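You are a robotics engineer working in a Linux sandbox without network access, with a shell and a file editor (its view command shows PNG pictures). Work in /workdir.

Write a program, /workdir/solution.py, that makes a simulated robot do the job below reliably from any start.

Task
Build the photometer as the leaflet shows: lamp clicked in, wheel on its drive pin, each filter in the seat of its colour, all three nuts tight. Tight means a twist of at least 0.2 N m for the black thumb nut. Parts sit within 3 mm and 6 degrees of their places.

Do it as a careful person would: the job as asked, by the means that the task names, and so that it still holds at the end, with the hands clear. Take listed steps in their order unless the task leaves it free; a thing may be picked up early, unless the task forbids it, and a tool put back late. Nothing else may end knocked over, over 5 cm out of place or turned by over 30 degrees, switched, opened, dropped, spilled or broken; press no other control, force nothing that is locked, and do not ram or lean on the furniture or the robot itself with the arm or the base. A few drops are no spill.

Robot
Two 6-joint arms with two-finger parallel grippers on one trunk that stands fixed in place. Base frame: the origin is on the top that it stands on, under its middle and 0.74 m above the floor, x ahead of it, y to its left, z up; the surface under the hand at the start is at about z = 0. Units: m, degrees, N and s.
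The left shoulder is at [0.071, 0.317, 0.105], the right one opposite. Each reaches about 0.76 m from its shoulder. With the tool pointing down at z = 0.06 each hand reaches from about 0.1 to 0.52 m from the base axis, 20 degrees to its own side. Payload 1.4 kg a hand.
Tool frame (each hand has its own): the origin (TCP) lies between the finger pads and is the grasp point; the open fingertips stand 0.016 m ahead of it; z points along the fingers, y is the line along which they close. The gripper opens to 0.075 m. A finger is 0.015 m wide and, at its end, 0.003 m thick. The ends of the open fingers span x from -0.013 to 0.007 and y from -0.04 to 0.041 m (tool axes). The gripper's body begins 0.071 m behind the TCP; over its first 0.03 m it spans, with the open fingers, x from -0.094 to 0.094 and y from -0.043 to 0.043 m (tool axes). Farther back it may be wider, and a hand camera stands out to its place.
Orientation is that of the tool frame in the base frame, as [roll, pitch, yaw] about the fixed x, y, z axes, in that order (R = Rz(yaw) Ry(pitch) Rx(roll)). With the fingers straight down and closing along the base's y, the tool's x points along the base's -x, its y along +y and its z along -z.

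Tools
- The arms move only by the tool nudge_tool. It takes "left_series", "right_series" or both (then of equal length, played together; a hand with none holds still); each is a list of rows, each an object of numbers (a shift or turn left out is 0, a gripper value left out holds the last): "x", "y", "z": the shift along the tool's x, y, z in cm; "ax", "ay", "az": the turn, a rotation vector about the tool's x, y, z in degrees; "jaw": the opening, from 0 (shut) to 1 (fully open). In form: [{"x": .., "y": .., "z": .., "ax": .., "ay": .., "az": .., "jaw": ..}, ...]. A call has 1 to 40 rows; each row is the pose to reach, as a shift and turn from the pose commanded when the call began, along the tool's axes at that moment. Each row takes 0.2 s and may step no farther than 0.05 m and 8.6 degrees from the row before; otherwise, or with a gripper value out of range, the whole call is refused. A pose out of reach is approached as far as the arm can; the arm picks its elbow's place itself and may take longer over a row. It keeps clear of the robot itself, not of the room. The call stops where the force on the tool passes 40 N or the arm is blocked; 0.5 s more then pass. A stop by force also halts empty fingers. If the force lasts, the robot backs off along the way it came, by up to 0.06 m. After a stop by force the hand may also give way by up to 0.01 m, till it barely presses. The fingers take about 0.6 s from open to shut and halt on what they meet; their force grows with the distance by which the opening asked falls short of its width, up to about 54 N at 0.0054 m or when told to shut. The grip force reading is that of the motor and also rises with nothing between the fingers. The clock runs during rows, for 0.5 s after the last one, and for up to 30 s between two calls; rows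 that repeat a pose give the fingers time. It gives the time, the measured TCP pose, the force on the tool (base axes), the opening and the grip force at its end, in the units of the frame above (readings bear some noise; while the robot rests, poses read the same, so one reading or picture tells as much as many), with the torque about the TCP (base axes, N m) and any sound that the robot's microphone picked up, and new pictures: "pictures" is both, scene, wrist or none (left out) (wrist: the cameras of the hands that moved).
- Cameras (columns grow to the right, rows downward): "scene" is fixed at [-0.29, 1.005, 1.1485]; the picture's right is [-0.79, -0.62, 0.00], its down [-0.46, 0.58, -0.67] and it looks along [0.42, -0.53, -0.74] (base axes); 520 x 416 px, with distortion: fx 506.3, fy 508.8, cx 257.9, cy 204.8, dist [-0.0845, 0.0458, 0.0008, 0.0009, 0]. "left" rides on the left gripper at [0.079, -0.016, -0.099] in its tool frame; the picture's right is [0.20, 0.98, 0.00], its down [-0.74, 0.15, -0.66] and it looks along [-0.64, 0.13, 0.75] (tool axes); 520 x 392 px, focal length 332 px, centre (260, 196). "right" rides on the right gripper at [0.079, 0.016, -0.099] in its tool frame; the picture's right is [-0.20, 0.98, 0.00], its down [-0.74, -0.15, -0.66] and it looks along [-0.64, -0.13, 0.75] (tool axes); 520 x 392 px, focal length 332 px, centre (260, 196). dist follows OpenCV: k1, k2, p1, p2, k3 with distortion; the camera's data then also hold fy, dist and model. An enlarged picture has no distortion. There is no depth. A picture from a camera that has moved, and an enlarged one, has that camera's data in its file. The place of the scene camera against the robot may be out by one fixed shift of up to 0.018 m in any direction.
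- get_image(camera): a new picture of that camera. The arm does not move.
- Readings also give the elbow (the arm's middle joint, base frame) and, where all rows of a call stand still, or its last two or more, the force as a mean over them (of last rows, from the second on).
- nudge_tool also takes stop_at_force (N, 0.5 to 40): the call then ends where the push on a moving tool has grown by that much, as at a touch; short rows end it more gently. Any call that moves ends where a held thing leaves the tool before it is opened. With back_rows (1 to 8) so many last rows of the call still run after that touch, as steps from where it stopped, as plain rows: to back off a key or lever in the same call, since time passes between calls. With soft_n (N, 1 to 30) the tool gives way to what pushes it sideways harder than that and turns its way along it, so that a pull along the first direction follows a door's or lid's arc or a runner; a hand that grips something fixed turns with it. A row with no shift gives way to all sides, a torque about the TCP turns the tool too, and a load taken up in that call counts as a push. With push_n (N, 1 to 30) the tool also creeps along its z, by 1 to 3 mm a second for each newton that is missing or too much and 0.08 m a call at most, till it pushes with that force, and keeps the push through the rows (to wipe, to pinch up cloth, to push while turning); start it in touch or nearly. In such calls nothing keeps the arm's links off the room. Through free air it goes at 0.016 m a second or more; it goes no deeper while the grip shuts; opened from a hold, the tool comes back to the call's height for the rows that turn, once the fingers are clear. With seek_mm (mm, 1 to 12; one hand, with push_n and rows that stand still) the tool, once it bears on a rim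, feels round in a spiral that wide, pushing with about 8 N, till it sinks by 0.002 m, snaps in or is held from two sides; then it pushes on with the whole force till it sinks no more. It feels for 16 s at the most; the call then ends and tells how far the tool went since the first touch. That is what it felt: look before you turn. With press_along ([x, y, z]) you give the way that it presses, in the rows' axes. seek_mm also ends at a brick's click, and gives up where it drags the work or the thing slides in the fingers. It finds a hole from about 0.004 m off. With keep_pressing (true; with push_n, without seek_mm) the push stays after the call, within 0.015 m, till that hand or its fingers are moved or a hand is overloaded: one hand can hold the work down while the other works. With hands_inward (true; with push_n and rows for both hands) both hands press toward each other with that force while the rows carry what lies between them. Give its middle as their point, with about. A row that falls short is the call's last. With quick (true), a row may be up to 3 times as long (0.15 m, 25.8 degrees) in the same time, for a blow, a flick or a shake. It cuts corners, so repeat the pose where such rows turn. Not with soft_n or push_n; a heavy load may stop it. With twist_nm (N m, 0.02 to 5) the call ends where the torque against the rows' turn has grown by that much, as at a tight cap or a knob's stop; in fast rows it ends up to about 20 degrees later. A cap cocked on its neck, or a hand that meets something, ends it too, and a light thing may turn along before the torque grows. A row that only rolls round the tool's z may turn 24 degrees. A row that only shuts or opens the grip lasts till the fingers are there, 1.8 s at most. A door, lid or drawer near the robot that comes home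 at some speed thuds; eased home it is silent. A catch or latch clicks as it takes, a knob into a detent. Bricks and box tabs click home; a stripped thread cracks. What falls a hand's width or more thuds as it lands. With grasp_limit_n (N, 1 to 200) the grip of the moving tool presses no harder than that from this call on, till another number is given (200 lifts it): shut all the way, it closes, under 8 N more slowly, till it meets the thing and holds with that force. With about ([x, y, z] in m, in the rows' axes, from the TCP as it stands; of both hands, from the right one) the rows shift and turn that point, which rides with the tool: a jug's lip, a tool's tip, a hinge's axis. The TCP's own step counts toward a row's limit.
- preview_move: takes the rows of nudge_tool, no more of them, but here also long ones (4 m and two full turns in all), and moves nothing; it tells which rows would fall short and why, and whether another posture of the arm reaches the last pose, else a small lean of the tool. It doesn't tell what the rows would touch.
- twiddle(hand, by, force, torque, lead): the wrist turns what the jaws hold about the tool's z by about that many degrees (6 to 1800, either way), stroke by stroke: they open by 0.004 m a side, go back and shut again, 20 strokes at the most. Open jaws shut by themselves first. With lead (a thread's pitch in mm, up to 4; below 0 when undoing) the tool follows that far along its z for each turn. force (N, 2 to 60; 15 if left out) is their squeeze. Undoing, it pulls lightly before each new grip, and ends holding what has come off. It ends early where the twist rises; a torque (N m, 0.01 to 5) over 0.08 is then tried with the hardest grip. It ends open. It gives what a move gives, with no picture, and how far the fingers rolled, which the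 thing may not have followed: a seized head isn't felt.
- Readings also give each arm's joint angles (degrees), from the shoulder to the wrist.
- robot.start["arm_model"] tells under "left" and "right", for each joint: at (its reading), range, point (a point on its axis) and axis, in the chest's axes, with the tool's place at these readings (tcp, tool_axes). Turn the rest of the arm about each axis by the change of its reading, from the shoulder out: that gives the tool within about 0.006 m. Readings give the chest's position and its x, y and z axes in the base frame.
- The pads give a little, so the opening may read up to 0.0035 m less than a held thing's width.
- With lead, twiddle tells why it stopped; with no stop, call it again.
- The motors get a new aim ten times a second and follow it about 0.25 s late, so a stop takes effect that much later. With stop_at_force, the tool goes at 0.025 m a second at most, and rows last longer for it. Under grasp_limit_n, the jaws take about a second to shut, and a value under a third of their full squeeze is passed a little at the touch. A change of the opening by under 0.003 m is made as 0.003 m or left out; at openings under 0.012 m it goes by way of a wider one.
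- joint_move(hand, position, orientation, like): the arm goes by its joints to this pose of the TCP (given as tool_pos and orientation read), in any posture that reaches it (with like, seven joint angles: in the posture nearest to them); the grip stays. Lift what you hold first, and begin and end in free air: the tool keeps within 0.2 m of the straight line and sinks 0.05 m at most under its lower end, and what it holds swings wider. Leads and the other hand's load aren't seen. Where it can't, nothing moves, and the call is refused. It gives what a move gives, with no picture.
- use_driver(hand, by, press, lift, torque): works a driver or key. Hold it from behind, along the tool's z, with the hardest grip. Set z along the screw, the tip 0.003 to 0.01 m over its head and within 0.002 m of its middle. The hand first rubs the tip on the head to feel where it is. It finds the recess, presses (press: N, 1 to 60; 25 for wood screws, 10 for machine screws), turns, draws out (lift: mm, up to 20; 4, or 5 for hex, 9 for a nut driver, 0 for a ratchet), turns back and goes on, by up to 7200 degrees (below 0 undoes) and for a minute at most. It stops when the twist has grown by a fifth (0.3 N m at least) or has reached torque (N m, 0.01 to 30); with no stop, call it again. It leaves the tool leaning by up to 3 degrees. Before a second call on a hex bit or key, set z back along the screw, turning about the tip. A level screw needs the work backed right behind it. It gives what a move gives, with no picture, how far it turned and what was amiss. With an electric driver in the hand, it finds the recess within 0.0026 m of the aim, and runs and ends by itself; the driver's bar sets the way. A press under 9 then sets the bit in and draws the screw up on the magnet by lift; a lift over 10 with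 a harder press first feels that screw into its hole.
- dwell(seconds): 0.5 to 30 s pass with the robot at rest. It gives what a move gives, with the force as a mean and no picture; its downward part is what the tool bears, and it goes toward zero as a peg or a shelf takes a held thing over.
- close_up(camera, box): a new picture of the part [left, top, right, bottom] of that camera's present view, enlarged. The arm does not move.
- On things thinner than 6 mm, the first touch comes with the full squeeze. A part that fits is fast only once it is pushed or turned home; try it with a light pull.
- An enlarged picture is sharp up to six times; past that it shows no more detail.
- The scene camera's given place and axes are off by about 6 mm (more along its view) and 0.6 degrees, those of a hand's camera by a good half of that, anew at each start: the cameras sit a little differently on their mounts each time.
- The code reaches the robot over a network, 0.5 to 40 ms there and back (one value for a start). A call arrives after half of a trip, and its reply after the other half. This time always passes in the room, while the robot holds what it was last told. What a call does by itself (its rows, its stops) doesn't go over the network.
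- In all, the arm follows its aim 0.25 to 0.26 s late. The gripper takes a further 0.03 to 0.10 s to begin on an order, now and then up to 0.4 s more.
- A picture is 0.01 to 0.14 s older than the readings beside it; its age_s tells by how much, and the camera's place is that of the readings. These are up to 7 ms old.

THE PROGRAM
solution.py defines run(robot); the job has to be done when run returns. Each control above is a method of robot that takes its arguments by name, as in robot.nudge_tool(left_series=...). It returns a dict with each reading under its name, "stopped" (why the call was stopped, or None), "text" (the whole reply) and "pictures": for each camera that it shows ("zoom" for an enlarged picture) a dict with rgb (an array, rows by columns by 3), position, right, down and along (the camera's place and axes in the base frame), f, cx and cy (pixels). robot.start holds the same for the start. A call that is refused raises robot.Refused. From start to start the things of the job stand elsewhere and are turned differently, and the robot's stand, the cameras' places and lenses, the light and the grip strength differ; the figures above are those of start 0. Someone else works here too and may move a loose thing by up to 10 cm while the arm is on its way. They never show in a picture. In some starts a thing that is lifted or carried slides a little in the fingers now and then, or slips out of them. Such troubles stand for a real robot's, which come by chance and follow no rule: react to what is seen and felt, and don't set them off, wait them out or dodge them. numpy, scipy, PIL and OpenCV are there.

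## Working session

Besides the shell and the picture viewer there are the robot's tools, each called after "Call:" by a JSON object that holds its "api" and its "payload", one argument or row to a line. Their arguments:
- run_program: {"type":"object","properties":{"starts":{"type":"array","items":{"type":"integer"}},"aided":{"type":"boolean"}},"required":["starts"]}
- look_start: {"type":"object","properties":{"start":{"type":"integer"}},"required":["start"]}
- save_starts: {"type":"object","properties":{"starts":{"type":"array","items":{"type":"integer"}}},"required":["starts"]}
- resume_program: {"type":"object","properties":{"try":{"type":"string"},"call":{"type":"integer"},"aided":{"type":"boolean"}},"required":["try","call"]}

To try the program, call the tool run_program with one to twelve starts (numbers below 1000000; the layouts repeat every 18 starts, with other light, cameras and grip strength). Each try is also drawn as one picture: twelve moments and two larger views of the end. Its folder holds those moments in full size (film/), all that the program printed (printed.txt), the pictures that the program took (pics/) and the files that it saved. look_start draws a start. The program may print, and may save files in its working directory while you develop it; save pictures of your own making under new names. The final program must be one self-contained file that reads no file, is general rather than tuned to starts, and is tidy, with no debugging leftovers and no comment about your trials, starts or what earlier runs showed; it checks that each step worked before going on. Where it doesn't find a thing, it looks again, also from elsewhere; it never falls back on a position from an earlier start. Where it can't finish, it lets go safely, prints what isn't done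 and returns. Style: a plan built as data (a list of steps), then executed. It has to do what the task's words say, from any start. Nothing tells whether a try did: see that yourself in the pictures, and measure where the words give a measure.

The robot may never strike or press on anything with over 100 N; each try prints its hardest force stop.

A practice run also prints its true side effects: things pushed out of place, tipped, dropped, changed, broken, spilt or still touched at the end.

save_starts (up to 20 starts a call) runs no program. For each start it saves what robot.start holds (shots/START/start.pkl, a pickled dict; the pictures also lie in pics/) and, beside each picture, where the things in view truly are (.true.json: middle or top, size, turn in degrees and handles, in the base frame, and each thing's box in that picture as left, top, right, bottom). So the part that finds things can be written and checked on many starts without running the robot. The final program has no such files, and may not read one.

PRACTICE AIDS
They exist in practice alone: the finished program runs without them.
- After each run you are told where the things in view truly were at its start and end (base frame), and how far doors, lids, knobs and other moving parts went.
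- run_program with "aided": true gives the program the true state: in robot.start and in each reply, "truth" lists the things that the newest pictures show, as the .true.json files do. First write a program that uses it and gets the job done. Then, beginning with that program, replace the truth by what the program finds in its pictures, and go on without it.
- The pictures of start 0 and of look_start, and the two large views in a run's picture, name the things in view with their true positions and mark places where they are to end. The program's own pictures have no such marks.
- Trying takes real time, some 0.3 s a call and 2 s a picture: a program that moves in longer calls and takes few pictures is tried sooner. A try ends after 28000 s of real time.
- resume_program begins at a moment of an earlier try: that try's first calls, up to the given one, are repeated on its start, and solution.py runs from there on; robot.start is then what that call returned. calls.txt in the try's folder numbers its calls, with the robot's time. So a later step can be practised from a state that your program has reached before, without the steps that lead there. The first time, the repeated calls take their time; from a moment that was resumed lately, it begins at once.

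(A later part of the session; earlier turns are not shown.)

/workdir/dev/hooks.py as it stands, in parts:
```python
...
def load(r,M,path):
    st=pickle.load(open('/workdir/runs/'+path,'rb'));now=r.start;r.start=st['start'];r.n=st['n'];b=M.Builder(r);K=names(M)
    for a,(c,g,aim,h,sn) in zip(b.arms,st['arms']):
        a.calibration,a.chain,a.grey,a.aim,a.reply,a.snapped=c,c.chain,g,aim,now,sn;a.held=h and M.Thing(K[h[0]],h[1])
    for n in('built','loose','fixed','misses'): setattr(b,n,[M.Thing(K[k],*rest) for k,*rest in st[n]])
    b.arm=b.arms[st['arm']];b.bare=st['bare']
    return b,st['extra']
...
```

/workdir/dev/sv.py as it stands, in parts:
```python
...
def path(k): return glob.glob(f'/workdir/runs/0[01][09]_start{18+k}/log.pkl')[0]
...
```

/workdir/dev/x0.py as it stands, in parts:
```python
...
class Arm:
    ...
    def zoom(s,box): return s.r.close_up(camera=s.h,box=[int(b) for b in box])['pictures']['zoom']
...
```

View /workdir/v/b.png

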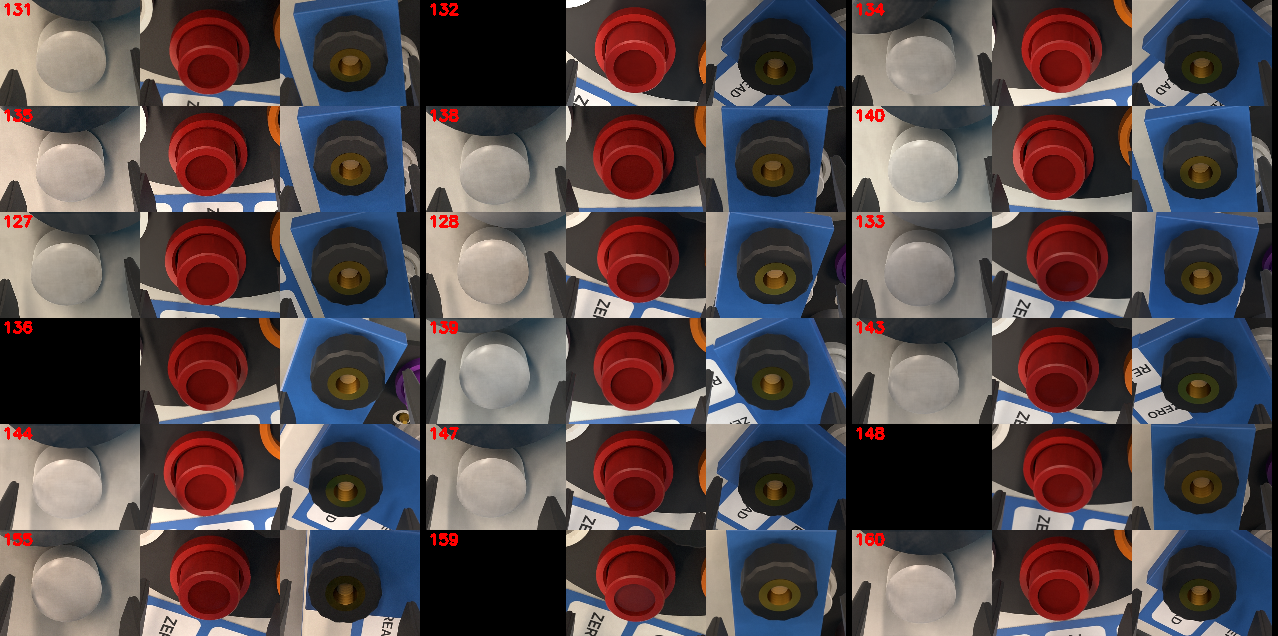

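View /workdir/v/a.png

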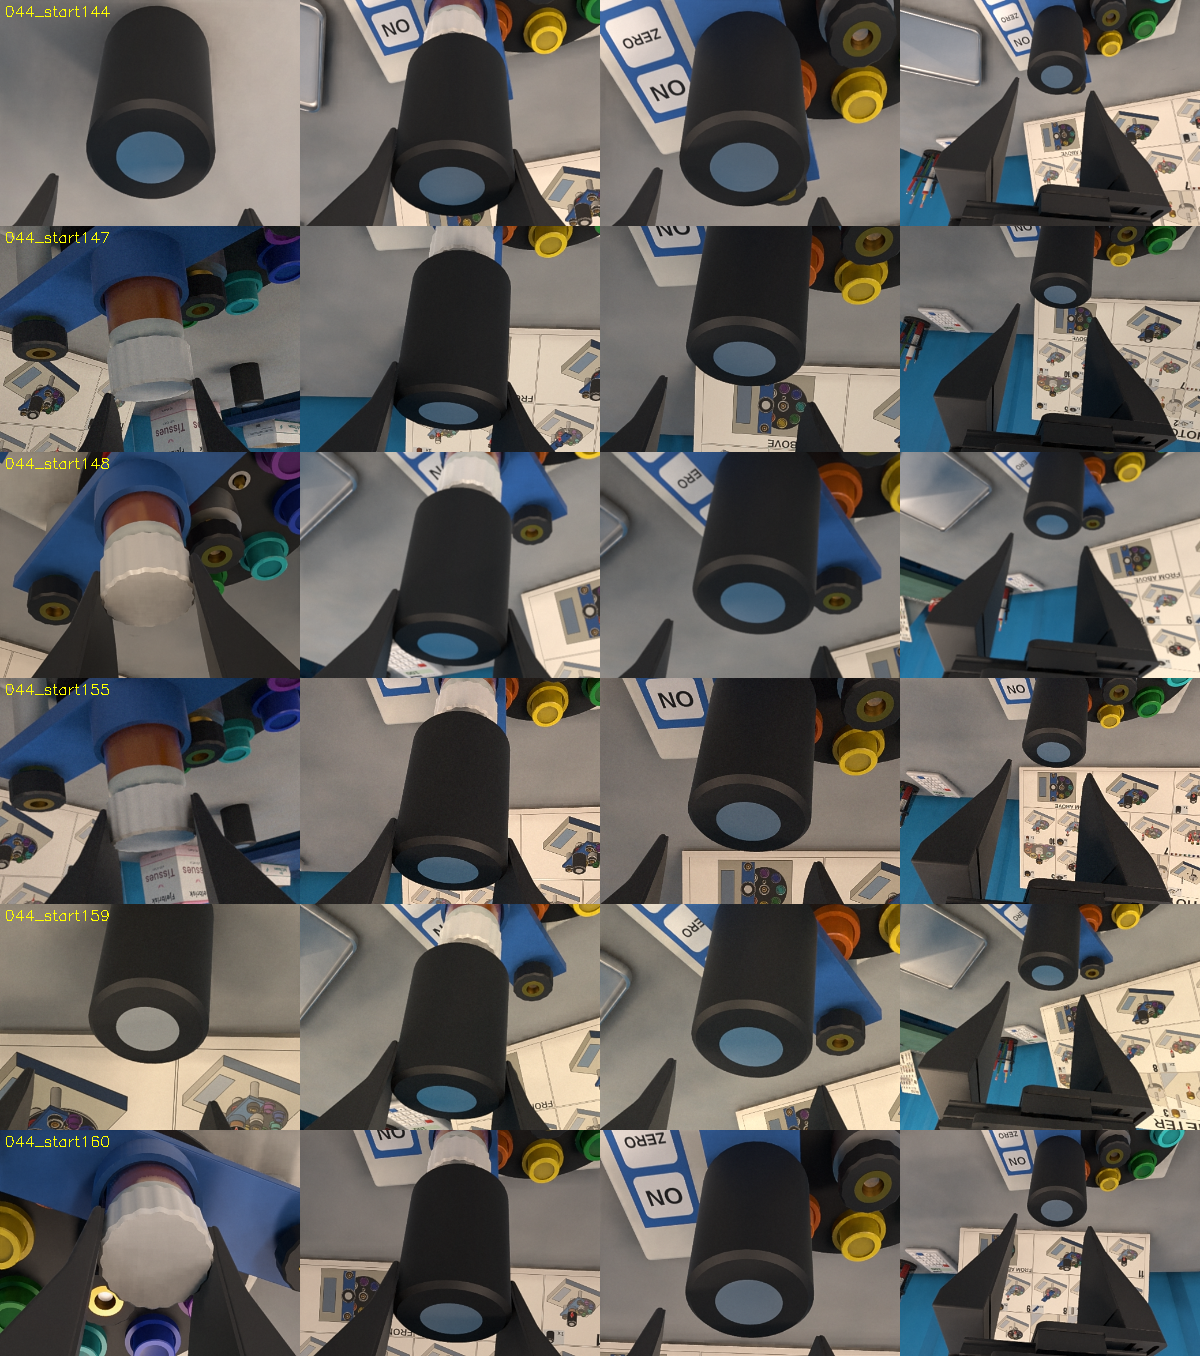

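```bash
cd /workdir/runs; python - <<'E'
import glob,cv2,numpy as np,os,json
Y=[200,-100,50,200,0,-100,250,0,-300,-100,-200,200,-100,300,-100,0,200,200]
num=lambda p:int(os.path.basename(p).split('_')[0])
rows=[]
for d in ['042_start132','043_start136','044_start148','044_start159']:
    L=int(d.split('start')[1])%18;pt=np.array([285 if L in(6,7) else 335,Y[L]-18,44])/1000
    Z=sorted(glob.glob(d+'/pics/*zoom.png'),key=num);S=[]
    for p in Z:
        j=json.load(open(p[:-4]+'.json'));v=pt-j['position'];z=v@j['along']
        if 0<z<.25 and abs(j['cx']+j['f']*(v@j['right'])/z-260)<260 and abs(j['cy']+j['f']*(v@j['down'])/z-196)<196: S.append(p)
    ims=[cv2.resize(cv2.imread(p),(126,95)) for p in S[:10]];cv2.putText(ims[0],d[-3:],(2,14),0,.5,(0,0,255),2);rows.append(np.hstack(ims))
cv2.imwrite('/workdir/v/b.png',np.vstack(rows))
E
cat 04[234]_start*/printed.txt | sed 's/the [a-z ]* is not where/X is not where/; s/round the .*/round X/' | sort | uniq -c; grep -l "Trying" 04[234]_start*/printed.txt | wc -l
```

```text
     18 The photometer is built.
     11 Trying again: X is not where it was.
      7 Trying again: the fingers do not get round X
      2 Trying again: the fingers do not hold the thumb nut.
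      1 Trying again: the hood slipped out.
      1 Trying again: the thumb nut slipped out.
13
```

View /workdir/v/b.png

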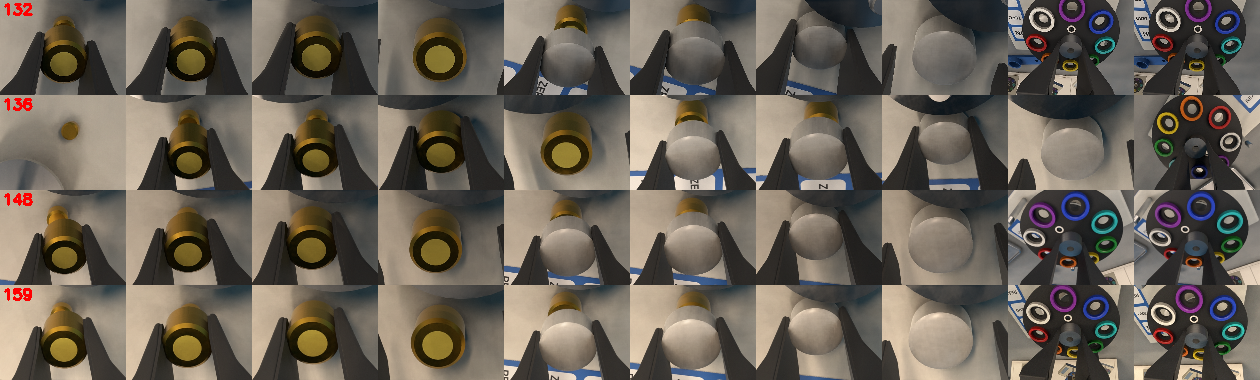

